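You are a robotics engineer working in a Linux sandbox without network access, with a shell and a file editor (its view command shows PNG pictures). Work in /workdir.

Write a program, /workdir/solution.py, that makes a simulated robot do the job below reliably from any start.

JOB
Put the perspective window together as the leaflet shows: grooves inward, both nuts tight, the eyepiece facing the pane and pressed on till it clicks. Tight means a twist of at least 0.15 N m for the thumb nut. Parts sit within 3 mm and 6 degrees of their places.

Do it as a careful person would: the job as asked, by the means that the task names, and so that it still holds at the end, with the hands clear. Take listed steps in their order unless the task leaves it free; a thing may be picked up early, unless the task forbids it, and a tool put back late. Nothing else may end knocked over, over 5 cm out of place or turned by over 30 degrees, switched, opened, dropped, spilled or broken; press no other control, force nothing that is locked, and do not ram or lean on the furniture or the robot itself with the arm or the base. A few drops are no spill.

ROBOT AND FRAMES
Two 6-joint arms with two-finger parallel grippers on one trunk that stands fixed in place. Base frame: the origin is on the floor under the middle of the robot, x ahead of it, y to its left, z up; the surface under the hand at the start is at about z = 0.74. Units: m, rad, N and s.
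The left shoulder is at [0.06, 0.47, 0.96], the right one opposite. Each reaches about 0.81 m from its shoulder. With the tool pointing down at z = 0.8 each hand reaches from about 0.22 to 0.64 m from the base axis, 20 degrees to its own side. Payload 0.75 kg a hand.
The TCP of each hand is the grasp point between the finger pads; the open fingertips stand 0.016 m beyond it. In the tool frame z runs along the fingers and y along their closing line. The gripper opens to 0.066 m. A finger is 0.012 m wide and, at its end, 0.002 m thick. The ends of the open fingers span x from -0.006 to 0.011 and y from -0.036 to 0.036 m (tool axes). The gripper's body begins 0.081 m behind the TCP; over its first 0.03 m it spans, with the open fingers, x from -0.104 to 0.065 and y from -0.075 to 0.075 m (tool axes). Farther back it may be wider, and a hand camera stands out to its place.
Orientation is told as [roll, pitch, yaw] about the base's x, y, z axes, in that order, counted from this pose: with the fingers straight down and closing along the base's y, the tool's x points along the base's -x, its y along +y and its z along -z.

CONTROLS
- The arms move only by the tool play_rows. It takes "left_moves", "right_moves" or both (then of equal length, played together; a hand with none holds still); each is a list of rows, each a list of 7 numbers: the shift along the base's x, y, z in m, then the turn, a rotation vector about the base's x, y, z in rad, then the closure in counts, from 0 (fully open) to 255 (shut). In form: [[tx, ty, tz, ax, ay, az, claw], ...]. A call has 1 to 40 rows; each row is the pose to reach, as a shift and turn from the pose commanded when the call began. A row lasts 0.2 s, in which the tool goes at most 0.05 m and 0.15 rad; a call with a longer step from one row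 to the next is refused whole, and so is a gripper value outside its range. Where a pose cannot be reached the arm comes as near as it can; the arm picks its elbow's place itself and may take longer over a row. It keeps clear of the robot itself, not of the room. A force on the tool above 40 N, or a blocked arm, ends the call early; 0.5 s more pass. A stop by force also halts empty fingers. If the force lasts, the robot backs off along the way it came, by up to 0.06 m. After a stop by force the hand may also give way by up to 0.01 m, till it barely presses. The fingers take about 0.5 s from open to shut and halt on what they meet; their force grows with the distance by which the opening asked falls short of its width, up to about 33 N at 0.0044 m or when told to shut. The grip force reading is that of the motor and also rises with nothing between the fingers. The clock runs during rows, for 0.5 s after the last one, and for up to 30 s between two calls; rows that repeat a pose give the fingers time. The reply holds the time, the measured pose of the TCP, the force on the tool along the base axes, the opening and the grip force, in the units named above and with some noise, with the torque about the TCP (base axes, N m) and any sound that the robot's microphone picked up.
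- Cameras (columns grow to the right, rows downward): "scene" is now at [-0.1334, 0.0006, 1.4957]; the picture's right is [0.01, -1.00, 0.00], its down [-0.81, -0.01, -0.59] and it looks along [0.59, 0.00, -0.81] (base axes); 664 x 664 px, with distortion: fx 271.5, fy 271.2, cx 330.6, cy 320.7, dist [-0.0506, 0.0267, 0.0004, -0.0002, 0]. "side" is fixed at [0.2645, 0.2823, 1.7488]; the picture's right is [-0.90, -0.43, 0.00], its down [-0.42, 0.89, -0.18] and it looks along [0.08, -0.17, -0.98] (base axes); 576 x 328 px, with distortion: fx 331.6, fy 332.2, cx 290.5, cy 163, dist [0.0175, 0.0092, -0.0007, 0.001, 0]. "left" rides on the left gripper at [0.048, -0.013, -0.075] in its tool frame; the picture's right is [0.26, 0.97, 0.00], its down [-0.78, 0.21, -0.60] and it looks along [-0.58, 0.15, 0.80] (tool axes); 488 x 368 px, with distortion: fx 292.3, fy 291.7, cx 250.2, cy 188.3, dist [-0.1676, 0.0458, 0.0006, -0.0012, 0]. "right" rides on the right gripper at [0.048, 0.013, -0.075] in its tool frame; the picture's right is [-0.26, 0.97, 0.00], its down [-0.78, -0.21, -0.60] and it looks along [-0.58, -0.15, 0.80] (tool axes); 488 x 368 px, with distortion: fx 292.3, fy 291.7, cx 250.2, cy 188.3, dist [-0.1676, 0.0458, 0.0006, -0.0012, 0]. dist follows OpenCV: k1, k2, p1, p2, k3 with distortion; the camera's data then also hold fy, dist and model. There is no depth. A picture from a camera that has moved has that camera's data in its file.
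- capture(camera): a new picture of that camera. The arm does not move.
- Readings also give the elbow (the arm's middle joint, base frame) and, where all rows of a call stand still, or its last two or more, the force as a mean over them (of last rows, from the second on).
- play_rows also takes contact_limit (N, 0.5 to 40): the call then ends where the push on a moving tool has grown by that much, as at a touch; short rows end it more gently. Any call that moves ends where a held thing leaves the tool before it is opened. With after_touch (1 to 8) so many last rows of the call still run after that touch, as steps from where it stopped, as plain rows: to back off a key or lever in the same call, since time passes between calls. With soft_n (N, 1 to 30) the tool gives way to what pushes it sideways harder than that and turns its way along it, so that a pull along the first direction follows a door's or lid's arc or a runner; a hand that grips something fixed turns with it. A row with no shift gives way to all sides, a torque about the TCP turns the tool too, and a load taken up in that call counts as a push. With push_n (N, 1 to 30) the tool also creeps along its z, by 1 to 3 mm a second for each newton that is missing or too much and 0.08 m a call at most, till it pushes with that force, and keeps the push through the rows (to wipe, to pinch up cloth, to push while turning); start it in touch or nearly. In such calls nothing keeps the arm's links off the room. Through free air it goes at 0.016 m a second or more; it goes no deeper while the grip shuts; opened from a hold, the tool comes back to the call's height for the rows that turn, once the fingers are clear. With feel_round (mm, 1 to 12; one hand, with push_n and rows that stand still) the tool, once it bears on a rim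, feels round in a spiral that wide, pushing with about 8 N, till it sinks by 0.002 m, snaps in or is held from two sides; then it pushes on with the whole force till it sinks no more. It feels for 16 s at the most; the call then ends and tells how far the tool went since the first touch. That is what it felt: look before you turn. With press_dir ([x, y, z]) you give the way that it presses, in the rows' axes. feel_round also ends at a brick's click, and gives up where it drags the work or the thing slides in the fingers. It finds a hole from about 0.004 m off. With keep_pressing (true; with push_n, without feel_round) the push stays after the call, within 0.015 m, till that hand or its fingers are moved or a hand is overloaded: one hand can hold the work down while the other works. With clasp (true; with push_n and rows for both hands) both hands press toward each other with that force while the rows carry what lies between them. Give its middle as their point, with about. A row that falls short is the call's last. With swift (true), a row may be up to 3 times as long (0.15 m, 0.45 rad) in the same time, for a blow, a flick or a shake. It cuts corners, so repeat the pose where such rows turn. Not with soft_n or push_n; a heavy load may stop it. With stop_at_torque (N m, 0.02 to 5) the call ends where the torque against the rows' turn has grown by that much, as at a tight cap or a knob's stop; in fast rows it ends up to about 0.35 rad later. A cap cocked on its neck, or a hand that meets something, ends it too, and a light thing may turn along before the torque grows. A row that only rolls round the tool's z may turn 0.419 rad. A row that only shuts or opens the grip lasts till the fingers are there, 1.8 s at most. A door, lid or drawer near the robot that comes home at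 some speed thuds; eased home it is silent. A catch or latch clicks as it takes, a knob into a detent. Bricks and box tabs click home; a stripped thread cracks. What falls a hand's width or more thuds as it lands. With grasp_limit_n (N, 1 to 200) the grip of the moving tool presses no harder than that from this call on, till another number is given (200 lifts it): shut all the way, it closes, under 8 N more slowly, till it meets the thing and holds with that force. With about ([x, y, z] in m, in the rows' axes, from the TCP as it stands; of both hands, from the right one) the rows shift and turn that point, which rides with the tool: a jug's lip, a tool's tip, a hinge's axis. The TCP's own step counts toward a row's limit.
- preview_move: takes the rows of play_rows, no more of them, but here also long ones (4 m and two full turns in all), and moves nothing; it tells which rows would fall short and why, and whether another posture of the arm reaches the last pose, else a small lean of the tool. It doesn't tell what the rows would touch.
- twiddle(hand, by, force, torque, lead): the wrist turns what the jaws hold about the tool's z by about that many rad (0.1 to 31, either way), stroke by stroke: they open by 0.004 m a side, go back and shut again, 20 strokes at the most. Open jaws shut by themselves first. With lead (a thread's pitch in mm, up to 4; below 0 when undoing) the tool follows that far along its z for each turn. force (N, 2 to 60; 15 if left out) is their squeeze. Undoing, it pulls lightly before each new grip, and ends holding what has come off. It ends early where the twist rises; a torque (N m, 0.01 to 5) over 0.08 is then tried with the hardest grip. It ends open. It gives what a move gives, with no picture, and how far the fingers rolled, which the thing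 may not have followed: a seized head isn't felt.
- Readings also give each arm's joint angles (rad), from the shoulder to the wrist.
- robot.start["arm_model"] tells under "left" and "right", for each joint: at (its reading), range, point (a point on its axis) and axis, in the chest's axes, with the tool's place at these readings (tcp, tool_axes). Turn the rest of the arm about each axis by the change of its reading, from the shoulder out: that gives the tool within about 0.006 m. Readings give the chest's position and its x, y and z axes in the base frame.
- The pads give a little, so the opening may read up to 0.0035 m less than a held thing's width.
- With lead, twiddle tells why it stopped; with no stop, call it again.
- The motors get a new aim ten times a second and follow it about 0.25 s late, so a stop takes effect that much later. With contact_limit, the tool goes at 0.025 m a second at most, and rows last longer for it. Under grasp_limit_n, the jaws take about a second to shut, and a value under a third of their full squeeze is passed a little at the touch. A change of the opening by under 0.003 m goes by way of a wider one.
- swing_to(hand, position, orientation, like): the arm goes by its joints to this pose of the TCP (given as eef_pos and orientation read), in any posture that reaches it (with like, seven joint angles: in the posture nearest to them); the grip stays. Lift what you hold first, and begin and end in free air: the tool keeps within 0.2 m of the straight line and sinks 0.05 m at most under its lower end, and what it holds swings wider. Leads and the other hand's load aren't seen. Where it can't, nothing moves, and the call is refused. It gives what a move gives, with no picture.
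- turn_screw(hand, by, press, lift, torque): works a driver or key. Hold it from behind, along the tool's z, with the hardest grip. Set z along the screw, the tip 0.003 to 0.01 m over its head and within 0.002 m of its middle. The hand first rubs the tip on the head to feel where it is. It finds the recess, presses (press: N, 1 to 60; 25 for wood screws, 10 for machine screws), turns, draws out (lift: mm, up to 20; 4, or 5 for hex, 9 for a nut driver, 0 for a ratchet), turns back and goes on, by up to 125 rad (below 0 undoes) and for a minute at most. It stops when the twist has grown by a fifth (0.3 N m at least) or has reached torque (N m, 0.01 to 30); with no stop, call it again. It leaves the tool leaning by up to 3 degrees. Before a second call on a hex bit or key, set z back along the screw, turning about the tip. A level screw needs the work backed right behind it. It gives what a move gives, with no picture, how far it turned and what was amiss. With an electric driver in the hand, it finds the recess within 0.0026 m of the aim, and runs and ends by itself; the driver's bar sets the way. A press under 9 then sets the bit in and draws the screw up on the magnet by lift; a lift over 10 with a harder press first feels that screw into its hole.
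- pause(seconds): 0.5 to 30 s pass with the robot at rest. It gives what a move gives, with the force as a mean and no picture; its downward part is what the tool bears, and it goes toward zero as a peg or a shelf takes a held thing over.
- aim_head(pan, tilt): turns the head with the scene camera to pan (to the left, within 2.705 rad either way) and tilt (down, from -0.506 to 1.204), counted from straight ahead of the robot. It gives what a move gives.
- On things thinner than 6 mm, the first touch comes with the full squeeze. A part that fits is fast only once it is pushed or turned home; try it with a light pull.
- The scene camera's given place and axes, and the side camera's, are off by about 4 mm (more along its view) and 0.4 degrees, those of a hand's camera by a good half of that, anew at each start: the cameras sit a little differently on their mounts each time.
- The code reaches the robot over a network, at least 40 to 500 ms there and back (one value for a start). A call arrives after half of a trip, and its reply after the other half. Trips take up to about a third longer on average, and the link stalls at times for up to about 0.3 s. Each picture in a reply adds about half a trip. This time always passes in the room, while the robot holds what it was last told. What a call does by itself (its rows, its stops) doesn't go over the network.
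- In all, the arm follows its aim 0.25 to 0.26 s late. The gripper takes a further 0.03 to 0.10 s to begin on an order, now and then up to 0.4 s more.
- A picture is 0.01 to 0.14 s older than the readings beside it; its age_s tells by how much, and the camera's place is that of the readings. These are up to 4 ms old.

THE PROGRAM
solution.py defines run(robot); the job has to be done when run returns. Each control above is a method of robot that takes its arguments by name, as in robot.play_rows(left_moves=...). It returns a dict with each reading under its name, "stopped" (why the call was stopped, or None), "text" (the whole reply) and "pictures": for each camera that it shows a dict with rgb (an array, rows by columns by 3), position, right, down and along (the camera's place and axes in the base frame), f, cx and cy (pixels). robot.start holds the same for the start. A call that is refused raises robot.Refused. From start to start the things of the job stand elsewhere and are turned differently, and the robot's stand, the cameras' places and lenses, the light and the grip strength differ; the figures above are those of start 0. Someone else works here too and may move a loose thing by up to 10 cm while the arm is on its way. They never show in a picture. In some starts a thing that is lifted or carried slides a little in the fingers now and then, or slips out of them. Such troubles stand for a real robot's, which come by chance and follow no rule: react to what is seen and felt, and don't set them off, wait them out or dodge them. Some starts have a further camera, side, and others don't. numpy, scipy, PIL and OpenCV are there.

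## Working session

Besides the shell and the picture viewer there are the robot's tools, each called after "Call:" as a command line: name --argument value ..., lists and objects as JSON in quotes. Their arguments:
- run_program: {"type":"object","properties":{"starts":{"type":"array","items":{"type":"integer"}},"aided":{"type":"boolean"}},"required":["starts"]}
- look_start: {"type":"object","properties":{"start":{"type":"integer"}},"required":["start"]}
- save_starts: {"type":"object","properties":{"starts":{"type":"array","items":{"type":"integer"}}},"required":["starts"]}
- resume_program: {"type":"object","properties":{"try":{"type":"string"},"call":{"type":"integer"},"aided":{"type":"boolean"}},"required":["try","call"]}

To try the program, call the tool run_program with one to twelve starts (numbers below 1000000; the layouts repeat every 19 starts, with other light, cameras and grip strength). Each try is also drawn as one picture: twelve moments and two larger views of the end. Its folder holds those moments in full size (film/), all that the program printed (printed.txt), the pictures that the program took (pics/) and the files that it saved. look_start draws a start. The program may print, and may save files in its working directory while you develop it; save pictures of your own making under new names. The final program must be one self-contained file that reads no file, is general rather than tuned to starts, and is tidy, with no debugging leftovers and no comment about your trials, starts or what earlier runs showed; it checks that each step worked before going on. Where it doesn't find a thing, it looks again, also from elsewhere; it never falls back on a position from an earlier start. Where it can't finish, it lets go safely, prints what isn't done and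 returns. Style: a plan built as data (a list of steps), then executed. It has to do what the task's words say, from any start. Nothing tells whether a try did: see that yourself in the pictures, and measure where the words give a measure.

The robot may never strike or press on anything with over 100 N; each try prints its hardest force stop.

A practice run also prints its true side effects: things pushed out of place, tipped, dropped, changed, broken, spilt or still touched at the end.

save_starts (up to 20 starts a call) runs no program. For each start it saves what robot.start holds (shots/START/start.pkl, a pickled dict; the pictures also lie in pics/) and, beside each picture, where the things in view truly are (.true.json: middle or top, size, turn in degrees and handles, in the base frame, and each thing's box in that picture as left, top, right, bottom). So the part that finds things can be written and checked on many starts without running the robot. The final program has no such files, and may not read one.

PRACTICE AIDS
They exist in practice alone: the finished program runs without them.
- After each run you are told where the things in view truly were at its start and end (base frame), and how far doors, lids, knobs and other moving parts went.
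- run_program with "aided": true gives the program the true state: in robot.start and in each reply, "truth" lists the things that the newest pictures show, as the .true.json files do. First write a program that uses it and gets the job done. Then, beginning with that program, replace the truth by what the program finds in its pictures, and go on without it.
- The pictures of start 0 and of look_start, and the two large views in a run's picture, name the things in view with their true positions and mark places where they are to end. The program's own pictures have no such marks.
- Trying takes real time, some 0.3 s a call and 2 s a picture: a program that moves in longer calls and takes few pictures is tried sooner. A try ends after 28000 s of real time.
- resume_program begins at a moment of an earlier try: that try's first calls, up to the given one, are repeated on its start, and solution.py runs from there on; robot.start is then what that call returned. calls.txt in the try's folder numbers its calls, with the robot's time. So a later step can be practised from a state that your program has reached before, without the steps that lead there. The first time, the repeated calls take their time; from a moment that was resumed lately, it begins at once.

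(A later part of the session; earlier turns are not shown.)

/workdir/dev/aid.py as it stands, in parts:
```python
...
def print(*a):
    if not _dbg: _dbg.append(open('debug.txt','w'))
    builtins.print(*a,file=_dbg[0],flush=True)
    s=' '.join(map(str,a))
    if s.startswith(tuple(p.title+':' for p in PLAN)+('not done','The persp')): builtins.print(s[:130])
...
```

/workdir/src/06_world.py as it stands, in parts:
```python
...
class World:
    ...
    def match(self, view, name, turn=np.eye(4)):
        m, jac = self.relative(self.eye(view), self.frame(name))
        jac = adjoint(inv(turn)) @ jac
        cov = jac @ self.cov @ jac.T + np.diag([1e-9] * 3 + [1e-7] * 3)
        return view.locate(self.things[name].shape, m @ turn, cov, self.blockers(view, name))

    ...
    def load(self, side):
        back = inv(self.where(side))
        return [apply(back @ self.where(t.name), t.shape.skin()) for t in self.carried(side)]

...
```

```bash
cd /workdir; cut -c1-150 runs/037_start115/debug.txt
```

```text
base [351. -12.] 84 nut [0.5 0.1 6. ] 34
 grip dz [ 0.9  0.9 -0.2] j6 -2.75 w 0.0235 tq -0.02 fz 0.0 None 
 press dz [ 1.   0.9 -0.3] j6 -2.75 w 0.0235 tq 0.07 fz 10.2 None 
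stroke dz [ 0.1 -0.2 -1.3] j6 2.70 w 0.0234 tq 0.09 fz 9.2 None 
 grip dz [ 0.5 -0.1 -0.2] j6 -2.79 w 0.024 tq -0.05 fz -0.3 None 
 press dz [ 0.5 -0.1 -0.4] j6 -2.79 w 0.024 tq 0.07 fz 11.1 None 
stroke dz [-0.3 -0.7 -1.5] j6 2.70 w 0.024 tq 0.1 fz 7.7 None 
 grip dz [ 0.  -0.5 -0.6] j6 -2.79 w 0.0237 tq -0.03 fz -0.5 None 
 press dz [ 0.1 -0.4 -0.8] j6 -2.79 w 0.0237 tq 0.05 fz 7.9 None 
stroke dz [-0.7 -0.5 -2.5] j6 2.70 w 0.0229 tq 0.1 fz 10.7 None 
 grip dz [-0.1 -0.6 -1.6] j6 -2.79 w 0.0237 tq -0.08 fz -0.2 None 
 press dz [ 0.  -0.6 -1.8] j6 -2.80 w 0.0237 tq 0.01 fz 9.7 None 
stroke dz [-0.6 -0.4 -3.7] j6 2.69 w 0.0234 tq 0.18 fz 11.0 None 
 grip dz [-0.9  0.1 -0.3] j6 -2.75 w 0.024 tq 0.01 fz 0.9 None 
 press dz [-0.7  0.2 -0.4] j6 -2.75 w 0.024 tq 0.05 fz 10.3 None 
stroke dz [-0.6 -0.1 -1. ] j6 2.70 w 0.024 tq 0.16 fz 8.7 None 
 grip dz [-0.9  0.   0.2] j6 -2.80 w 0.0237 tq -0.01 fz 0.0 None 
 press dz [-0.5  0.1  0. ] j6 -2.80 w 0.0237 tq 0.05 fz 11.7 None 
stroke dz [-1.  -0.3 -2.3] j6 2.70 w 0.023 tq 0.08 fz 6.7 None 
base [351. -12.] 84 nut [0.5 0.1 1. ] -36
 grip dz [-1.2  0.  -1.3] j6 -2.80 w 0.0237 tq -0.09 fz -0.3 None 
 press dz [-0.8 -0.1 -1.5] j6 -2.80 w 0.0237 tq 0.08 fz 9.8 None 
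stroke dz [-0.8  0.1 -2.8] j6 1.49 w 0.0234 tq 0.17 fz 11.6 None 
base [351. -12.] 84 nut [0.3 2.1 0. ] 75
inc dz [-0.7 -0.1 -3. ] j6 1.60 w 0.0232 tq 0.13 fz 10.8 None 
       base [351. -12.] 84 nut [0.3 2.1 0. ] 68
inc dz [-0.5 -0.5 -2.9] j6 1.70 w 0.0232 tq 0.09 fz 6.8 None 
       base [351. -12.] 84 nut [-0.7  1.9  0. ] 61
inc dz [-0.1 -0.3 -3. ] j6 1.80 w 0.0232 tq 0.11 fz 10.4 None 
       base [351. -12.] 84 nut [0.4 1.1 0. ] 56
inc dz [-0.3 -0.7 -3.1] j6 1.89 w 0.0232 tq 0.13 fz 8.7 None 
       base [351. -12.] 84 nut [-0.7  1.9  0. ] 50
inc dz [-0.3 -0.9 -3.2] j6 1.99 w 0.023 tq 0.11 fz 5.5 None 
       base [351. -12.] 84 nut [-0.6  1.   0. ] 44
inc dz [-0.8 -1.4 -3.4] j6 2.10 w 0.023 tq 0.1 fz 4.9 None 
       base [351. -12.] 84 nut [-0.7  1.9  0. ] 38
inc dz [-0.9 -1.3 -3.4] j6 2.20 w 0.023 tq 0.12 fz 7.9 None 
       base [351. -12.] 84 nut [-0.7  1.9  0. ] 32
inc dz [-0.9 -1.2 -3.5] j6 2.30 w 0.023 tq 0.19 fz 7.8 None 
       base [351. -12.] 84 nut [-0.6  1.   0. ] 26
inc dz [-1.  -1.1 -3.5] j6 2.39 w 0.023 tq 0.18 fz 6.7 None 
       base [351. -12.] 84 nut [-0.6  1.   0. ] 21
inc dz [-1.1 -1.  -3.5] j6 2.49 w 0.023 tq 0.24 fz 8.1 None 
       base [351. -12.] 84 nut [-0.6  1.   0. ] 15
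inc dz [-1.1 -0.9 -3.5] j6 2.58 w 0.023 tq 0.37 fz 7.7 None 
       base [351. -12.] 84 nut [-0.6  1.   0. ] 10
inc dz [-1.1 -0.9 -3.6] j6 2.68 w 0.0232 tq 0.45 fz 7.9 None 
       base [351. -12.] 84 nut [-0.6  1.   0. ] 5
inc dz [-1.2 -0.9 -3.8] j6 2.78 w 0.0237 tq 0.39 fz 6.6 None 
       base [351. -12.] 84 nut [0.4 1.1 0. ] 4
inc dz [-1.3 -1.  -4.4] j6 2.89 w 0.0238 tq 0.32 fz 6.2 None 
       base [351. -12.] 84 nut [-0.6  1.   0. ] 3
base [351. -12.] 84 nut [0.5 0.1 0. ] 4
 grip dz [ 0.3  1.  -0. ] j6 -2.75 w 0.0238 tq -0.03 fz -1.1 None 
 press dz [ 0.7  0.8 -0.3] j6 -2.76 w 0.0238 tq 0.01 fz 10.4 None 
inc dz [ 0.5  0.6 -0.9] j6 -2.67 w 0.024 tq 0.27 fz 12.6 None 
       base [351. -12.] 84 nut [0.4 1.1 0. ] 3
inc dz [ 0.4  0.5 -1.8] j6 -2.56 w 0.0238 tq 0.24 fz 9.6 None 
       base [351. -12.] 84 nut [0.4 1.1 0. ] 3
inc dz [ 1.   0.5 -2.5] j6 -2.46 w 0.023 tq 0.17 fz 10.6 None 
       base [351. -12.] 84 nut [-0.6  1.   0. ] 3
inc dz [ 0.7  0.5 -2.8] j6 -2.37 w 0.0229 tq 0.26 fz 10.0 None 
       base [351. -12.] 84 nut [0.4 1.1 0. ] 3
inc dz [ 0.3  0.5 -3.5] j6 -2.26 w 0.023 tq 0.17 fz 9.8 None 
       base [351. -12.] 84 nut [0.4 1.1 0. ] 2
inc dz [ 0.1  0.2 -3.8] j6 -2.17 w 0.0234 tq 0.34 fz 10.9 None 
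       base [351. -12.] 84 nut [-0.7  1.9  0. ] 2
inc dz [ 0.   0.  -3.9] j6 -2.07 w 0.0237 tq 0.37 fz 9.5 None 
       base [351. -12.] 84 nut [-0.8  2.9  0. ] 1
inc dz [ 0.6 -0.2 -3.8] j6 -1.97 w 0.023 tq 0.3 fz 9.2 None 
       base [351. -12.] 84 nut [0.2 3.  0. ] 1
inc dz [ 1.8 -0.7 -4. ] j6 -1.87 w 0.0226 tq 0.27 fz 7.6 None 
       base [351. -12.] 84 nut [0.1 4.  0. ] 1
inc dz [ 2.2 -1.  -4. ] j6 -1.77 w 0.0226 tq 0.29 fz 11.2 None 
       base [351. -12.] 84 nut [0.1 4.  0. ] 1
inc dz [ 2.6 -2.  -3.7] j6 -1.67 w 0.0219 tq 0.49 fz 8.9 None 
       base [351. -12.] 84 nut [0.1 4.  0. ] 0
inc dz [ 2.8 -3.  -3.6] j6 -1.56 w 0.0213 tq 0.25 fz 11.2 None 
       base [351. -12.] 84 nut [0.1 4.  0. ] -2
inc dz [ 3.6 -4.5 -3.9] j6 -1.47 w 0.0198 tq 0.17 fz 12.5 None 
       base [351. -12.] 84 nut [0.1 4.  0. ] -1
inc dz [ 4.9 -5.8 -4.1] j6 -1.37 w 0.019 tq 0.19 fz 12.8 None 
       base [351. -12.] 84 nut [1.2 3.2 0. ] -1
base [351. -12.] 84 nut [0.4 1.1 0. ] -1
```

```bash
cd /workdir; python dev/see.py 036_start119 2 1.5 69 70 71 72
```

```text
(no output)
```

View /tmp/m.png

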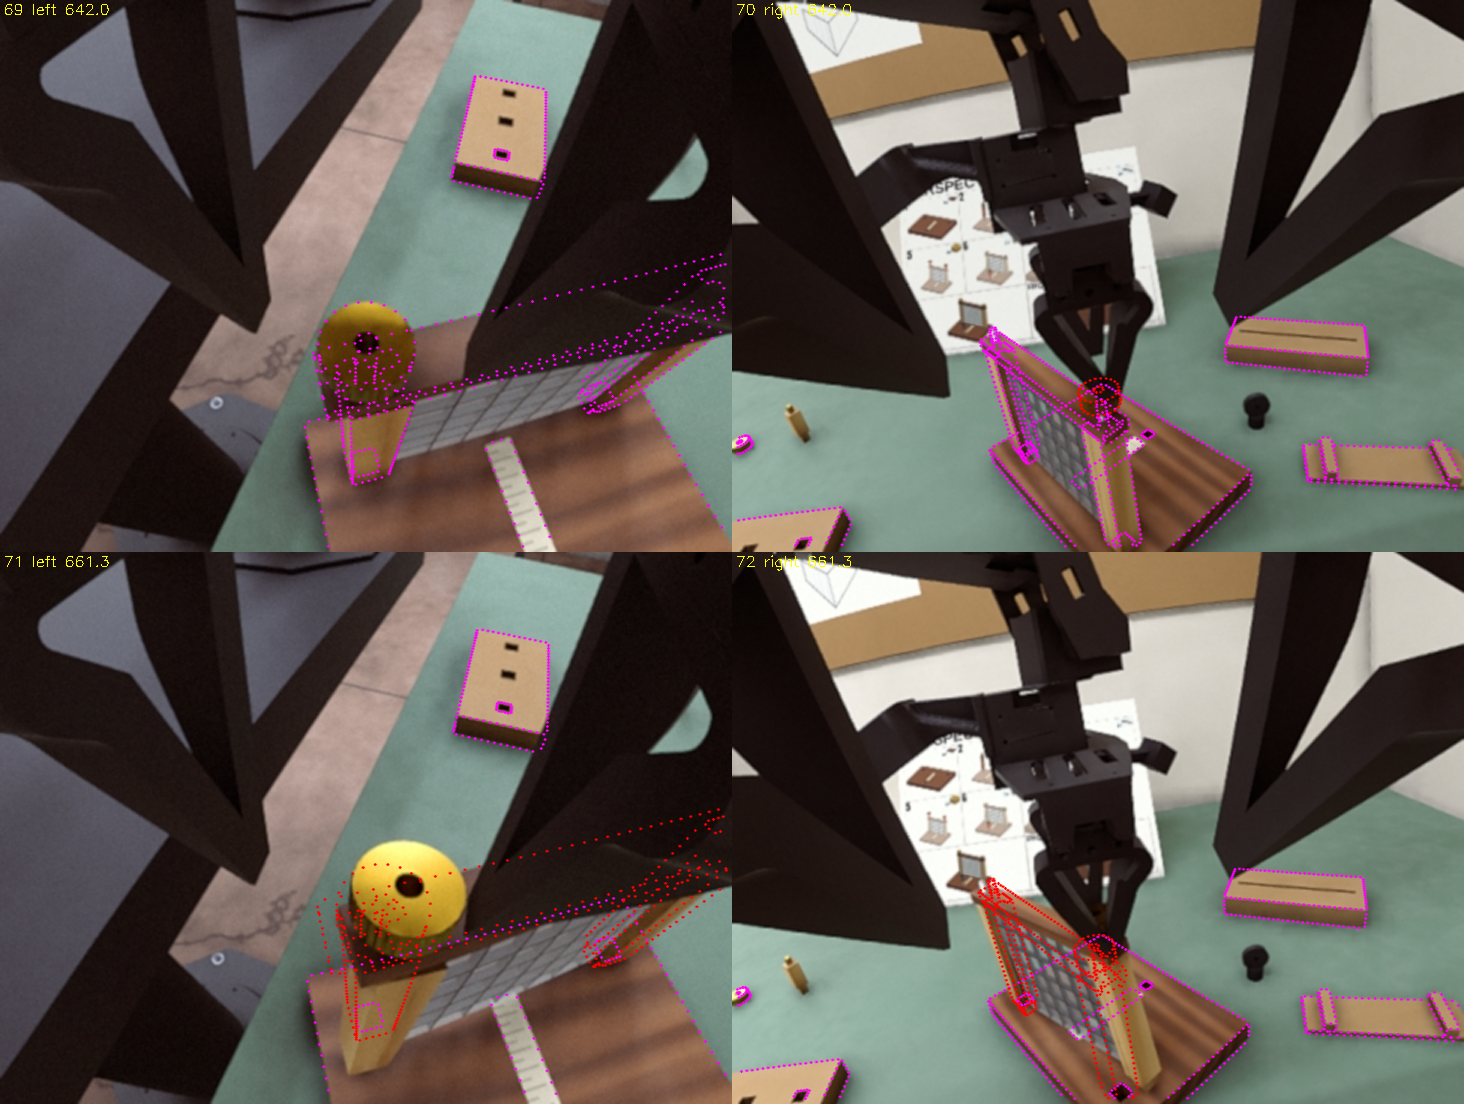

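```bash
cd /workdir; cat dev/ed.py; sed -n 1,60p runs/036_start122/debug.txt | cut -c1-190; echo; sed -n 1,22p runs/036_start114/debug.txt | cut -c1-190; grep -a -B6 -A3 "no free way" runs/036_start113/debug.txt | cut -c1-190
```

```text
def sub(f,a,b):
    import glob
    f=glob.glob('/workdir/src/'+f+'*')[0] if f[:2].isdigit() else f
    s=open(f).read(); assert s.count(a)==1,(f,a,s.count(a)); open(f,'w').write(s.replace(a,b))
def cut(f,a,b,new):
    """replace from the start of a up to (not including) b"""
    import glob
    f=glob.glob('/workdir/src/'+f+'*')[0] if f[:2].isdigit() else f
    s=open(f).read(); assert s.count(a)==1,(f,a,s.count(a)); i=s.index(a); j=s.index(b,i+len(a)) if b else len(s)
    open(f,'w').write(s[:i]+new+s[j:])
== checkpoint 0 call 2 t 2.1
** find the parts True base [488.   1.] -170 est [ 3.4  0.9 -0.6] real 66 cpu 14
== checkpoint 1 call 15 t 39.7
stand inf 3.6228126271022076 [380.  -0.] 149.99999999999997
move nut 2 left [425. 200.] 0.042239876651741615 0.007152174352765438
move post left [275. 200.] 0.14428614260842101 0.09001487918078965
   felt [486.  -0.] -170 [ 104.5  -17.8 -692.1] -14.2 [749.4 750.3] [-13.7, 23.5, 8.5] [-2.9, -17.1, 9.0]
   felt [410.9  -2.1] 162 [  30.1    7.3 -215.8] -10.3 [750.9 751.1] [13.3, 2.4, -5.6] [6.8, 0.9, -4.8]
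   felt [383.    1.2] 151 [  2.    2.5 -10.6] -9.3 [751.2 751.6] [15.4, 2.3, -4.1] [2.6, -0.1, -2.9]
stand 1.861684034746777 1.861684034746777 [384.    1.6] 147.46235891966634
** set the base within reach True base [387.   2.] 148 est [ 2.3  1.9 -9.4] real 275 cpu 45
== checkpoint 2 call 63 t 162.7
carry upright 1 left 0.38 [-0.6  0.  -0.8]
   MOVED upright 1 [  1.8   1.7  -2.3  18.3 -11.    0.1] 0.6 0.7
upright 1:0.61/1 base:0.68/0 [-2.  -1.4 17. ] [-96.5  99.   -6.8] [0.4 0.2 0.4 2.2 3.3 5.1]
upright 1:0.67/1 base:0.69/0 [-4.  -1.9 18.8] [-113.1  117.4   -5.5] [0.4 0.2 0.4 2.1 3.3 4.4]
upright 1:0.64/0 base:0.70/0 [-2.5 -2.8 18.1] [-114.2  110.3   -0.4] [0.4 0.2 0.4 2.1 3.2 4.1]
     at [-1.6 -2.7 12.8] [-111.4  111.4   -2.2] 
     at [-1.2 -2.3 12.8] [-114.5  112.9    5.4] 
     at [-0.9 -0.3 12.5] [-107.6  112.6    6.8] 
     at [ 0.1  1.7 12. ] [-103.7  112.5    5.5] 
     at [ 1.7  5.  11.3] [-104.   112.8   -5. ] 
     at [ 4.6  5.8 11. ] [-98.6 101.6   5.4] 
     at [ 1.7  5.4 12.9] [-4.2  8.7 -0.4] 
upright 1:0.60/2 base:0.70/2 [-1.2  0.5 13.7] [-51.4  34.9  16.7] [0.4 0.2 0.3 1.9 3.4 4.3]
   ends [-1.1  0.4 14.3 -1.1  0.4 14.3]
upright 1:0.62/1 base:0.67/0 [-3.1 -1.7 18.6] [-111.4  112.1   -0.9] [0.4 0.2 0.3 1.9 3.3 4.1]
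     at [-3.4 -1.9 12.9] [-109.   116.6   -2.7] 
     at [-3.2 -1.7 12.9] [-108.4  117.8    5.7] 
     at [-2.8 -1.  12.7] [-106.8  116.8    6.6] 
     at [-1.   0.4 12.4] [-105.2  112.8    4.4] 
     at [ 1.   1.6 11.9] [-103.   107.9    8.7] 
     at [ 2.3  3.3 11.5] [-101.4  105.     7.6] 
     at [ 0.4  1.3 12.7] [ 0.8  5.6 -1.8] 
upright 1:0.57/2 base:0.70/1 [-2.2  0.5 14. ] [-7.5 25.4  2.5] [0.3 0.2 0.2 1.8 2.9 4.1]
   ends [-2.2  0.5 14.2 -2.2  0.5 14.2]
upright 1:0.65/0 base:0.69/0 [-5.2 -2.4 19.7] [-111.6  119.4   -1.7] [0.4 0.2 0.3 1.9 3.2 4. ]
upright 1:0.64/0 base:0.68/0 [-3.3 -1.3 19.7] [-108.6  114.    -1. ] [0.4 0.2 0.3 1.8 3.1 3.6]
upright 1:0.66/1 base:0.69/0 [-3.1 -2.2 19.4] [-111.2  112.2    0.3] [0.4 0.2 0.3 1.8 3.2 3.6]
     at [-2.9 -1.6 12.8] [-106.3  113.7    1.6] 
     at [-1.  -1.4 12.4] [-111.9  114.3    7.4] 
     at [-1.2  1.5 12.1] [-105.9  116.    -1.7] 
     at [-1.   1.8 12.1] [-105.1  116.    -1.2] 
     at [ 1.6  2.5 11.4] [-103.7  109.2    3.7] 
     at [ 3.6  3.3 11.2] [-100.   102.2   10. ] 
     at [ 0.5  2.5 12.6] [-1.7  5.2  3.1] 
upright 1:0.57/1 base:0.68/1 [-2.9  0.5 13.9] [-20.   34.9   4.9] [0.3 0.2 0.2 1.7 3.  4.1]
   ends [-2.9  0.5 14.3 -2.9  0.5 14.3]
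upright 1:0.63/1 base:0.70/2 [-5.4 -0.4 20.8] [-105.6  120.3   -3.7] [0.3 0.2 0.3 1.8 3.  3.6]
upright 1:0.64/2 base:0.67/0 [-2.4 -2.  19.1] [-108.2  108.9    4.3] [0.4 0.2 0.2 1.6 3.3 3.3]
     at [-2.2 -2.  12.7] [-111.4  111.4    1.1] 
     at [-2.5 -1.3 12.7] [-108.9  115.5    7.3] 
     at [-0.9  0.5 12.6] [-102.4  111.4    9. ] 
     at [ 0.   0.5 12.5] [-103.9  109.4    4. ] 
     at [ 0.9  1.8 12.3] [-96.7 108.4  13.2] 
     at [ 1.8  3.  11.8] [-94.9 104.3   7.2] 
     at [-0.2  2.1 13.2] [ 0.   7.6 -2.2] 
upright 1:0.55/2 base:0.66/0 [-2.1  0.9 14.2] [-9.5 16.5 -0.5] [0.3 0.2 0.2 1.6 2.8 4. ]
   ends [-2.1  0.9 14.3 -2.1  0.9 14.3]
upright 1:0.65/1 base:0.70/1 [-4.9 -2.1 21.3] [-109.9  118.     0.1] [0.3 0.2 0.2 1.6 3.1 3.5]

== checkpoint 0 call 2 t 2.1
** find the parts True base [512.  25.] 81 est [ -4.2  -3.3 -18. ] real 105 cpu 16
== checkpoint 1 call 16 t 45.0
stand inf 3.832587781472159 [360.  75.] 90.0
move nut 1 left [500. 425.] 0.2133881285739961 0.004805855604542701
move post left [600. 475.] 0.2835201479080956 0.016372469683090838
move eyepiece right [ 550. -200.] 0.5399219712992641 0.4738367509849426
set the base within reach: the fingers do not get down beside the base
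** set the base within reach False base [573.   5.] 82 est [  7.1  60.8 -35.4] real 315 cpu 46
== checkpoint 1 call 76 t 208.1
   MOVED base [ -9.6 -62.7   0.8  -0.7   0.   20.3] 0.27 0.77
stand inf 2.7088103084249315 [360.  50.] 74.99999999999999
   felt [575.7   0.7] 81 [  4.   67.3 -38.3] -11.0 [750.3 750.7] [-9.1, 19.3, 3.8] [-17.3, -25.0, 6.4]
   felt [505.2  15.9] 80 [ -0.1  -4.7 -24.1] -10.0 [750.9 751. ] [15.0, 1.8, -4.7] [10.9, 0.6, -4.1]
   felt [520.3  14.6] 77 [-2.  10.3 32.8] -10.1 [750.7 751.3] [-11.5, 19.8, 6.2] [-13.4, -21.2, 7.6]
   felt [511.   16.9] 80 [ -2.1   0.8 -22.2] -10.1 [751.  751.3] [16.5, 2.2, -5.5] [9.9, 0.2, -3.3]
stand 6.325850981876141 2.5125965154843275 [360.  50.] 74.99999999999999
   felt [512.4  17.4] 81 [  1.5  47.4 -33.5] -11.0 [750.5 750.8] [-6.0, 16.6, 5.5] [-15.7, -24.8, 7.0]
   felt [462.   26.1] 80 [  1.   -3.7 -18.6] -10.5 [750.7 751.2] [15.7, 2.2, -6.3] [10.7, 0.9, -3.8]
stand 3.9248061083506385 2.3859292173086724 [360.  50.] 74.99999999999999
   felt [463.   28.3] 80 [ -0.3  31.2 -26.4] -13.1 [750.8 750.5] [-7.7, 22.2, 9.0] [-7.5, -17.9, 11.2]
   felt [434.   35.4] 80 [ -2.1   1.4 -22.9] -12.3 [750.7 750.7] [13.7, 4.2, -4.8] [7.1, -2.7, -3.2]
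     at [-0.8 -1.1 -0.4] [ 0.3 -2.9  1.6] 
     at [-1.8 -2.3  1. ] [-5.6  2.4 -2.3] 
   sits rail:0.76/0 base:0.77/0 [-0.1 -0.2  0.9 -3.5 -5.5  2.6] [ 0.5  0.5  0.6 12.3  5.3  5.5]
** lay the rail over the studs True base [389. -42.] 58 est [-2.2  3.5  0.8] rail [-1.4 -0.5  0. ] -180 real 763 cpu 102
== checkpoint 6 call 191 t 480.6
carry nut 1 right 0.03 [-0.  -0.1 -1. ]
start the first nut: no free way for the right arm
** start the first nut False base [389. -42.] 58 est [-2.1  3.3  0.7] rail [-1.4 -0.5  0. ] -180 real 825 cpu 113
== checkpoint 6 call 204 t 514.3
nut 1:0.66/0 base:0.86/0 [-0.7  0.5 15.2] [5.5 3.4 1.8] [ 0.3  0.3  0.2  7.   6.  52. ]
```

```bash
cd /workdir; sed -n 60,112p runs/036_start122/debug.txt | cut -c1-170; python dev/see.py 036_start122 | sed -n '14,32p' | cut -c1-150; cat dev/slides.py
```

```text
upright 1:0.65/1 base:0.70/1 [-4.9 -2.1 21.3] [-109.9  118.     0.1] [0.3 0.2 0.2 1.6 3.1 3.5]
upright 1:0.63/0 base:0.70/0 [-4.6 -2.3 19.8] [-108.5  116.5    2.5] [0.3 0.2 0.2 1.6 3.  3.3]
upright 1:0.61/0 base:0.70/0 [-1.2 -4.3 14.7] [-117.   106.3    0.1] [0.3 0.2 0.2 1.5 3.  3.3]
upright 1:0.64/0 base:0.70/0 [-3.7 -2.2 19.6] [-110.8  113.3    0. ] [0.3 0.2 0.2 1.5 3.  3.3]
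     at [-2.4 -2.  12.7] [-108.5  114.7   -0. ] 
     at [-0.3 -1.6 12.3] [-110.4  111.1    7.1] 
     at [-0.5 -1.  12.3] [-108.7  111.     6.1] 
     at [ 0.4  0.4 12. ] [-104.7  109.    10.5] 
     at [ 1.1  1.8 11.9] [-101.3  105.9    6.5] 
     at [ 2.6  3.7 11.3] [-94.7 101.8   9.4] 
     at [ 1.3  2.4 12.5] [-2.7  1.7  0.9] 
upright 1:0.60/1 base:0.67/0 [-2.7  0.6 14. ] [-22.4  35.5   2.1] [0.3 0.2 0.2 1.5 2.8 4.1]
   ends [-2.7  0.6 14.3 -2.7  0.6 14.3]
stand the first upright in the base: the upright 1 does not enter
** stand the first upright in the base False base [387.   1.] 148 est [  3.7   0.6 -11.2] real 740 cpu 88
== checkpoint 2 call 212 t 458.8
upright 1:0.63/1 base:0.77/0 [-3.   3.2 19.5] [116.4 113.5   1. ] [0.3 0.2 0.2 1.4 3.1 3.6]
     at [-2.6  3.  12.5] [114.  115.6  -2.3] 
     at [-0.5  0.8 12.4] [114.6 119.6  -1.2] 
     at [ 2.  -1.9 11.4] [110.6 107.1   0.3] 
     at [ 2.9 -2.2  6.6] [107.7 101.9   1.4] 
     at [ 4.6 -3.8  3.9] [ -4.6 -10.1  -2.7] 
upright 1:0.68/0 base:0.75/0 [ 0.  -0.   3.7] [29.7 31.4 -8.8] [0.3 0.2 0.2 1.4 2.8 4.2]
   ends [0.1 0.  4.1 0.1 0.  4.1]
     at [ 0.6 -0.5  0.1] [-1.9  0.3 -1.8] 
     at [ 1.   0.8 -0.2] [ 8.4 -8.6  1.1] 
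     at [1.  0.6 0. ] [ 6.6 -5.1  6.4] 
stand the first upright in the base: a move is out of reach
** stand the first upright in the base False base [387.   2.] 148 est [ 2.9  0.8 -9.7] real 856 cpu 102
== checkpoint 2 call 244 t 528.6
carry upright 1 right 0.0 [-0. -0. -1.]
   MOVED upright 1 [ -1.5  -2.6 -12.1 -12.3  14.1 -24.5] 0.44 0.65
upright 1:0.78/19 base:0.94/1 [ 3.6 -3.3 17.3] [-113.6 -115.6   -0.7] [0.2 0.2 0.2 2.1 1.4 4.2]
     at [ 1.1 -3.2 12.6] [-119.2 -106.7    6.3] 
     at [-1.1 -0.9 11.6] [-116.5 -110.3    1.4] 
     at [-1.9  0.6 11.1] [-111.6 -109.4    3.3] 
     at [-4.7  2.1 10.5] [-107.6 -100.9   -4.3] 
     at [-4.5  0.9 12.5] [-9.9 -2.5 -3.2] 
upright 1:0.78/1 base:0.96/1 [ 0.1 -3.2 13.2] [-45.9 -41.2   2.9] [0.2 0.2 0.2 2.  1.7 5.1]
   ends [ 0.1 -3.2 13.8  0.1 -3.2 13.8]
upright 1:0.78/2 base:0.98/1 [ 2.  -2.7 20.1] [-115.5 -110.5    5.7] [0.2 0.2 0.3 1.9 1.5 4.8]
     at [ 2.5 -2.7 12.6] [-114.2 -112.2   -9. ] 
     at [ 2.4 -3.  12.4] [-119.4 -115.     4.9] 
     at [-1.  -0.2 11.5] [-112.3 -105.1    7.5] 
     at [-1.6  0.4 11.9] [-110.3 -102.9    4.5] 
     at [-3.4  1.5 11.4] [-107.4  -98.3   12.4] 
     at [-6.1  3.1 10.3] [-103.3  -91.     7.1] 
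     at [-8.   3.  12.1] [-2.5  0.6 -7.6] 
upright 1:0.74/2 base:0.95/1 [ 0.1 -3.8 12.9] [-78.3   6.8 -31.2] [0.2 0.2 0.3 1.8 1.7 4.6]
   ends [-0.1 -4.  13.4 -0.1 -4.  13.4]
upright 1:0.78/1 base:0.96/1 [ 3.2 -3.5 18.8] [-112.8 -110.3    1. ] [0.2 0.2 0.3 1.8 1.5 4.2]
     at [ 2.5 -4.8 13.3] [-120.2 -113.8    0.3] 
     at [ 1.7 -4.8 13. ] [-124.2 -112.2    8.2] 
13 128.4 left base:0.76/2
14 128.4 right base:0.93/2
15 162.7 scene base:0.91/1 rail rest:0.67/0 upright holder:0.92/0 pane holder:0.90/0 post:0.74/5 nut 1:0.89/0 nut 2:0.85/0 upright 1:0.59/0 upright 2:
16 178.0 left upright holder:0.84/6 upright 1:0.80/2 upright 2:0.84/1
17 183.7 left upright 2:0.90/0 upright 1:0.74/1
18 193.7 left upright 2:0.96/0 upright 1:0.86/5
19 201.0 left pane holder:0.91/4 upright 1:0.83/0
20 206.9 right base:0.73/3 upright 1:0.75/5
21 217.0 left pane holder:0.90/1 upright 1:0.70/2
22 217.0 right base:0.68/0 upright 1:0.63/1
23 229.1 left pane holder:0.87/1 upright 1:0.71/0
24 229.1 right base:0.69/0 upright 1:0.68/1
25 238.4 left pane holder:0.86/1 upright 1:0.73/0
26 238.4 right base:0.70/0 upright 1:0.65/1
27 253.9 left pane holder:0.89/1 base:0.93/1 upright 1:0.86/10
28 253.9 right base:0.70/2 upright 1:0.64/2
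29 258.6 left pane holder:0.88/0 upright 1:0.87/1
30 273.7 left pane holder:0.88/1 upright 1:0.84/1
31 273.7 right base:0.67/0 upright 1:0.63/1
from dev.see import *
import sys
np.set_printoptions(precision=0,suppress=True,linewidth=200)
CZ={'upright':.0775,'pane':.0595,'rail':.005,'nut':.007,'post':.029,'eyepiece':.02}
for run in sys.argv[1:]:
    L=loadlog(run); out=[]; last=None
    for i,e in enumerate(L):
        s=e['before']; names=list(s['th']); held=[(n,p,a) for n,(p,a,*_) in s['th'].items() if p in SIDES]
        if not held: last=None
        for n,p,a in held:
            if e.get('truth'):
                k=6+names.index(n); kind=n.rstrip(' 12'); tool=forward(p,s['rd'][p]+s['x'][6*SIDES.index(p):][:6])
                m=tool@a@nudge(s['x'][6*k:6*k+6])
                c=[t for t in e['truth'] if TN.get(t['name'],t['name'])==kind]
                if not c: continue
                t=min(c,key=lambda t:norm(np.array(t['centre'])-m[:3,3]))
                d=apply(inv(tool),t['centre'])*1000; d0=apply(inv(tool),apply(m,(0,0,CZ[kind])))*1000
                if norm(d-d0)>45: continue
                if last is None or last[0]!=n: out.append([n,d,[]]); 
                out[-1][2].append(round(float(d[2]-out[-1][1][2]))); last=(n,d)
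    print(run,'; '.join(f"{n} {z[-1]}"+(f"{z}" if max(map(abs,z))>3 else '') for n,d,z in out))
```

```bash
cd /workdir; cat > dev/tries.py <<'P'
import sys,re,glob,pickle
for run in sys.argv[1:]:
    out=[]; n=0; prev=False; first=None
    for l in open(f'{run}/debug.txt',errors='ignore'):
        if l.startswith('   ends'): n+=1
        if l.startswith('**'):
            m=re.match(r'\*\* (.*) (True|False)',l)
            if any(k in m[1] for k in('stand the','slide','lay','press')): out.append(f"{m[1].split()[2][:4]}{n}{'' if m[2]=='True' else '!'}")
            n=0
    c=pickle.load(open(f'{run}/calls.pkl','rb')); g=max(e['r']['left_gripper_force'] for e in c)
    print(run[5:],g,' '.join(out))
P
python dev/tries.py runs/035_start1* runs/036_start1*
```

```text
035_start108 24.6 firs1 seco1 pane2 rail0! rail2! rail0! rail1 post1 eyep1
035_start109 33.6 firs1 seco1 pane2 rail1
035_start110 33.8 firs2 seco3 pane2 rail1 post1 eyep1
035_start111 33.9 firs1 seco1 pane2 rail1 post1 eyep1
036_start112 33.7 firs1 seco1 pane2 rail3 post1 eyep0
036_start113 33.7 firs1 seco1 pane2 rail1 post1 eyep1
036_start114 34.1 firs1 seco1 pane2 rail2 post1 eyep1
036_start115 24.7 firs1 seco1 pane3 rail1 post1 eyep1
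036_start116 26.8 firs1 seco1 pane2 rail1 post1 eyep1
036_start117 31.7 firs1 seco1 pane3 rail1 post1 eyep1
036_start119 23.8 firs1 seco1 pane2 rail1
036_start120 28.8 firs1 seco1 pane2 rail1 post1 eyep1
036_start122 26.8 firs5! firs1! firs3 seco1 pane2 rail3 post1 eyep1
036_start125 33.6 firs1 seco1 pane2 rail1 post1 eyep1
036_start127 33.8 firs1 seco1 pane2 rail1 post1 eyep0
036_start128 33.9 firs1 seco1 pane2 rail1 post0! post0! post0! post0!
```

```bash
cd /workdir; for r in runs/035_start1* runs/036_start1*; do echo "== $r"; awk '/checkpoint 2 /{f=1} /checkpoint 4 /{f=0} f' $r/debug.txt | grep -a "^     at\|ends" | sed -e 's/\] \[.*//' -e 's/ *at \[/|/' -e 's/  */ /g' | tr -d '\n' | sed 's/ ends \[\([^]]*\)\]/ => \1\n/g' | cut -c1-200 | head -6; echo; done 2>&1 | head -90
```

```text
== runs/035_start108
| 3.6 -0.7 13.9| 1.2 0.5 12.4|-5.2 1.1 7.9|-6. 3.4 6.8 =>  0.1 -0.4 7.3 0.1 -0.4 7.3
|1.2 0.1 0.8| 1. -0.9 0.4| 0.7 -1.5 0.3| 3.2 -4.4 13.2| 1.5 -3.5 12.8|-2.2 -1.2 12.2|-2.4 4.4 7.4|-1.4 5.5 2.  => 1.5 0.2 2.5 1.5 0.2 2.5
| 1.5 -0.8 0. | 4.5 -2.8 -0.5| 1.8 -3.1 -0.4

== runs/035_start109
|-3.8 -3.4 12.4| 0.1 0.7 10.4|2.1 5.5 1.1 => 0.2 0.9 1.2 0.2 0.9 1.2
|0.1 1.4 0.4|-0.9 2.7 0.3|-1.4 2.4 0.4| 3.8 3.7 12.9| 2.4 3. 12.7|-1.2 -0.3 12.4|-1.4 -1.2 11.3|-1.4 -1.4 9.2|-4.2 -4.9 2.1 => 0.3 0.1 2.2 0.3 0.1 2.2
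| 0.7 -0. 0.5|1.4 1.1 0.5|0.9 1. 0.6

== runs/035_start110
| 2.1 -3.2 13.1| 1.7 -3.1 12.9| 0.3 -2.7 13. |-2.3 0.1 12.7|-2.6 1.6 12.1|-3. 2.8 12. |-2.5 1.3 13.6 => -0.5 -2.3 14.4 -0.5 -2.3 14.4
| 2.7 -2.1 13.5| 2.4 -2.4 13.5| 1.6 -2.2 13.3|-1.1 -0. 13.1|-1.7 1.1 12.4|-6. 4.6 6.9|-8.8 8.9 3.8 => 0.1 0.3 4. 0.1 0.3 4. 
|0.7 1.4 1. | 1.2 -0.6 0.8| 1.3 -0.6 1. | 1.8 2.8 12.9| 0.5 3. 12.6|-1.9 -0.5 12. |-2.8 -0.7 11.9|-4.1 -3.2 11.5|-4.8 -3.6 11.3|-4.8 -2.7 13.4 => -0.5 2.5 14.2 -0.5 2.5 14.2
| 2.7 2.4 12.9| 2.2 2.6 12.9| 1. 2.3 12.6|-0. 1.3 12.2|-0.9 0.2 11.9|-2.1 -1.6 11.9|-1.3 0.9 13.6 => -0.4 2.8 14. -0.4 2.8 14. 
| 2.2 3.7 12.9| 1.9 3.5 12.9|-0.3 -2.7 12.2|-2.7 -1.6 7.9|-4.9 -4.5 4.2 =>  0.3 -0.3 4.1 0.3 -0.3 4.1
|-0.1 -0.6 0.5|0.4 0.1 0.1|0.5 0. 0.4

== runs/035_start111
| 2.7 3.1 13. | 1.8 2.1 13.2|-0.4 -0.3 12.8|-0.7 -1. 11.5|-1.6 -1.7 7.9|-3.4 -3.5 2.1 =>  0.6 -0.9 2.1 0.6 -0.9 2.1
| 0. -1.1 0.8| 0.4 -0.2 0.7| 0.5 -0.3 0.9|-5. -3.6 13.6|-3. -1.8 13.3| 1.3 1.8 11.6|0.6 1.9 7.5|1.4 3.9 2.3 => 0.3 0.1 1.7 0.3 0.1 1.7
| 1.2 -1.1 1.1|-1. -0.7 0.8|-0.9 -0.2 1. 

== runs/036_start112
| 3.1 -0.4 13.1| 3. -0.1 13.2|-0.6 -0.1 7.9|-2.1 1.2 3.6 =>  0.3 -0.3 3.7 0.3 -0.3 3.7
|0.7 0.2 0.7|0.8 0.1 0.6|-0.5 -1.3 0.8|-3.3 -4.5 12.7|-1.1 -3.7 12.7| 0.5 -1. 11.7| 0.6 -1. 11.7|2.7 1.2 9.6|5.3 2.9 2.  => 0.1 0. 2. 0.1 0. 2. 
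| 1. -0.4 0.2| 1. -2. 0.1| 0.8 -2.6 0.1

== runs/036_start113
| 1.8 -2. 12.8|-0. -2. 12.2|-2.5 2.8 9.2|-1.8 6.3 3.  =>  0.1 -0.2 3.8 0.1 -0.2 3.8
| 0.4 0.8 -0. | 0.4 1. -0. |0.4 0.8 0.1| 3.4 -2.1 12.8| 2.5 -0.5 12.6| 0.6 3. 12.1|-4.3 2.3 7.2|-4.8 3. 2.9 =>  0.3 -0.5 2.9 0.3 -0.5 2.9
| 0.5 -0.5 0.2| 0.7 -1.4 0.2| 0.6 -2.2 0.1

== runs/036_start114
| 1.6 -3.3 13.5| 0.9 -3.3 13.3|-0.2 -1.5 13.3|0. 3.7 8.9|-2.6 6.3 5.6 =>  0.9 -0.3 6.3 0.9 -0.3 6.3
| 1.2 -0.1 0.8| 2.5 -1. 0.8| 3.1 -0.7 0.9| 2.7 -2.1 13.3| 2.7 -0.5 12.8|-2.5 1.8 6.9|-3.8 2.4 4.6 =>  0.6 -0.5 4.9 0.6 -0.5 4.9
| 0.5 -0.2 0.5|0.9 0. 0.5| 1.1 -0.4 0.6

== runs/036_start115
|-3.7 -3.6 13.5|-3. -2.9 13.1| 1.8 -0.7 12.4| 0.8 -0.6 12.6|-0. -0.3 12.5|-0.6 -0.4 12.6|-1.1 -5.3 13.5|-0.5 -2.5 13.3| 1.1 -0. 10.8|3.5 2.9 3.4 =>  0.4 -0.1 2.9 0.4 -0.1 2.9
| 0.6 -0.5 1. | 2.1 -1.1 0.9| 1.9 -0.9 0.8| 3.4 -2.9 13.2| 2.3 -0.2 13. | 0.1 1.9 12.5|-5.5 4.1 8.2|-7.8 5.7 5.4 =>  0.2 -0.4 5.4 0.2 -0.4 5.4
| 0.6 -0.3 0.3| 0.6 -0.8 0.5| 0.8 -1.2 0.2

== runs/036_start116
|-1.9 1.8 13.5|-2. 0.5 13.2| 0.3 -1.5 12.7| 2.3 -2.7 12. | 5.6 -4.2 5.9| 9.3 -4.3 3.5 => -0.4 0.3 4.3 -0.4 0.3 4.3
|0.7 1.5 0.4|0.4 1.4 0.3|0.3 1.4 0.4| 3.5 -3.3 13. | 2.7 -0.7 12.6| 2.2 0. 12.6|-4.7 3.4 7. |-6.8 2.3 6.9 => -0. -0.4 6.7 -0. -0.4 6.7
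| 0.1 -0.5 0.2| 1. -0.5 0.2| 0.8 -0.5 0.2

== runs/036_start117
|-3.1 1.8 13. |-2.9 1.2 13.1| 0.1 -0.9 12.5| 1.4 -1.4 12.3| 6.7 -2.8 7. |10.4 -3.7 4.6 => 0.4 0.7 4.9 0.4 0.7 4.9
|1.3 0.8 0.5|0.9 0.9 0.1|0.9 0.9 0.4| 3. -1.8 13.3| 2.2 -0.9 13.1|-1.1 2. 7.6|-1.9 3.2 6.4 =>  0.1 -0.4 6.2 0.1 -0.4 6.2
| 0.6 -0.6 0.7| 0.8 -0.4 0.6| 0.7 -0.6 0.8

== runs/036_start119
| 2.5 -3.1 12.9| 1.7 -2.5 13. |-1. -1.2 12.9|-1.4 5.1 8.3|-2. 8.6 3.2 =>  0.3 -0.1 3.8 0.3 -0.1 3.8
|0.8 0.6 0.4| 0.8 -0.4 0.2|0.8 0. 0.2| 3.1 1.9 12.6| 1.8 1.8 12.5| 0.4 1. 12.4|-1. -3.7 10.9|-1.9 -8.9 3.9 =>  0.4 -0.1 4.2 0.4 -0.1 4.2
| 0.6 -1.2 0.2| 1.2 -0.7 0.2| 1.1 -0.3 0.3

== runs/036_start120
|-2.8 -4.1 13. |-2. -3.2 12.8| 1.4 0.3 10.6|4.8 2.7 0.5 =>  0.8 -0.2 0.7 0.8 -0.2 0.7
| 0.5 -0.9 -0.1| 1.4 -1.6 -0.3| 2.1 -1.5 -0.1| 2. -3.8 12.9| 2.4 0.2 12.3|-0.1 3.9 11.4|-1.8 5.4 10.6|-6.2 9.5 7.3 =>  0.1 -0.2 7.3 0.1 -0.2 7.3
| 0.3 0.4 -0.2|-0.3 -0.3 -0.2|-0.5 -1.3 -0.3

== runs/036_start122
|-1.6 -2.7 12.8|-1.2 -2.3 12.8|-0.9 -0.3 12.5| 0.1 1.7 12. | 1.7 5. 11.3| 4.6 5.8 11. | 1.7 5.4 12.9 => -1.1 0.4 14.3 -1.1 0.4 14.3
|-3.4 -1.9 12.9|-3.2 -1.7 12.9|-2.8 -1. 12.7|-1. 0.4 12.4| 1. 1.6 11.9| 2.3 3.3 11.5| 0.4 1.3 12.7 => -2.2 0.5 14.2 -2.2 0.5 14.2
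|-2.9 -1.6 12.8|-1. -1.4 12.4|-1.2 1.5 12.1|-1. 1.8 12.1| 1.6 2.5 11.4| 3.6 3.3 11.2| 0.5 2.5 12.6 => -2.9 0.5 14.3 -2.9 0.5 14.3
|-2.2 -2. 12.7|-2.5 -1.3 12.7|-0.9 0.5 12.6| 0. 0.5 12.5| 0.9 1.8 12.3| 1.8 3. 11.8|-0.2 2.1 13.2 => -2.1 0.9 14.3 -2.1 0.9 14.3
|-2.4 -2. 12.7|-0.3 -1.6 12.3|-0.5 -1. 12.3| 0.4 0.4 12. | 1.1 1.8 11.9| 2.6 3.7 11.3| 1.3 2.4 12.5 => -2.7 0.6 14.3 -2.7 0.6 14.3
|-2.6 3. 12.5|-0.5 0.8 12.4| 2. -1.9 11.4| 2.9 -2.2 6.6| 4.6 -3.8 3.9 => 0.1 0. 4.1 0.1 0. 4.1

== runs/036_start125
|-3.3 1.8 12. |-1.3 -0.2 10.9| 0.6 -2.8 3.2 =>  0.1 -0.1 3.7 0.1 -0.1 3.7
|-0.6 -1.2 -0.1|-1.6 -1.6 -0.2|-1.7 -2. -0.1| 3.8 -4.4 12.9| 0.6 -0.9 10.4| 0.5 -0.5 9.5|-1.6 4.4 2.  => 0.4 0.2 2.1 0.4 0.2 2.1
|1. 0.9 0.4|1.3 0.1 0.4|1.1 0.1 0.5

== runs/036_start127
| 2.4 -2.9 13. |-0.6 -0.2 9.9|-1.2 -0.7 5.9 => -0.1 -0.5 6.3 -0.1 -0.5 6.3
|-0.2 -0.4 0.5| 0.2 -0.3 0.4| 0.2 -0.6 0.5| 3.4 -4.4 12.6| 1.2 -4.2 12.5|-1.5 -2. 12.4|-2.7 2.7 8. |-4.1 4.2 4.6 =>  1.3 -0.3 4.9 1.3 -0.3 4.9
| 1.8 -0.8 -0.2| 6.3 -2.2 -0.7| 6.4 -2.1 -0.3

== runs/036_start128
|-2.4 -2.9 13.1| 0.6 -0.3 11. |3.3 2. 2.5 => 0.3 0.3 2.4 0.3 0.3 2.4
|-0.4 -0.8 0.2| 1. -0.8 0.3| 0.8 -0.7 0.3| 3.6 -2.2 13.6| 2.7 0.2 13.1| 1.1 2.4 12.9|-3. 3.7 8.6|-5.4 5.5 4.7 => -0. -0.5 4.3 -0. -0.5 4.3
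| 0.2 -0.4 0.8| 0.5 -0.5 0.8| 0.2 -1. 0.8
```

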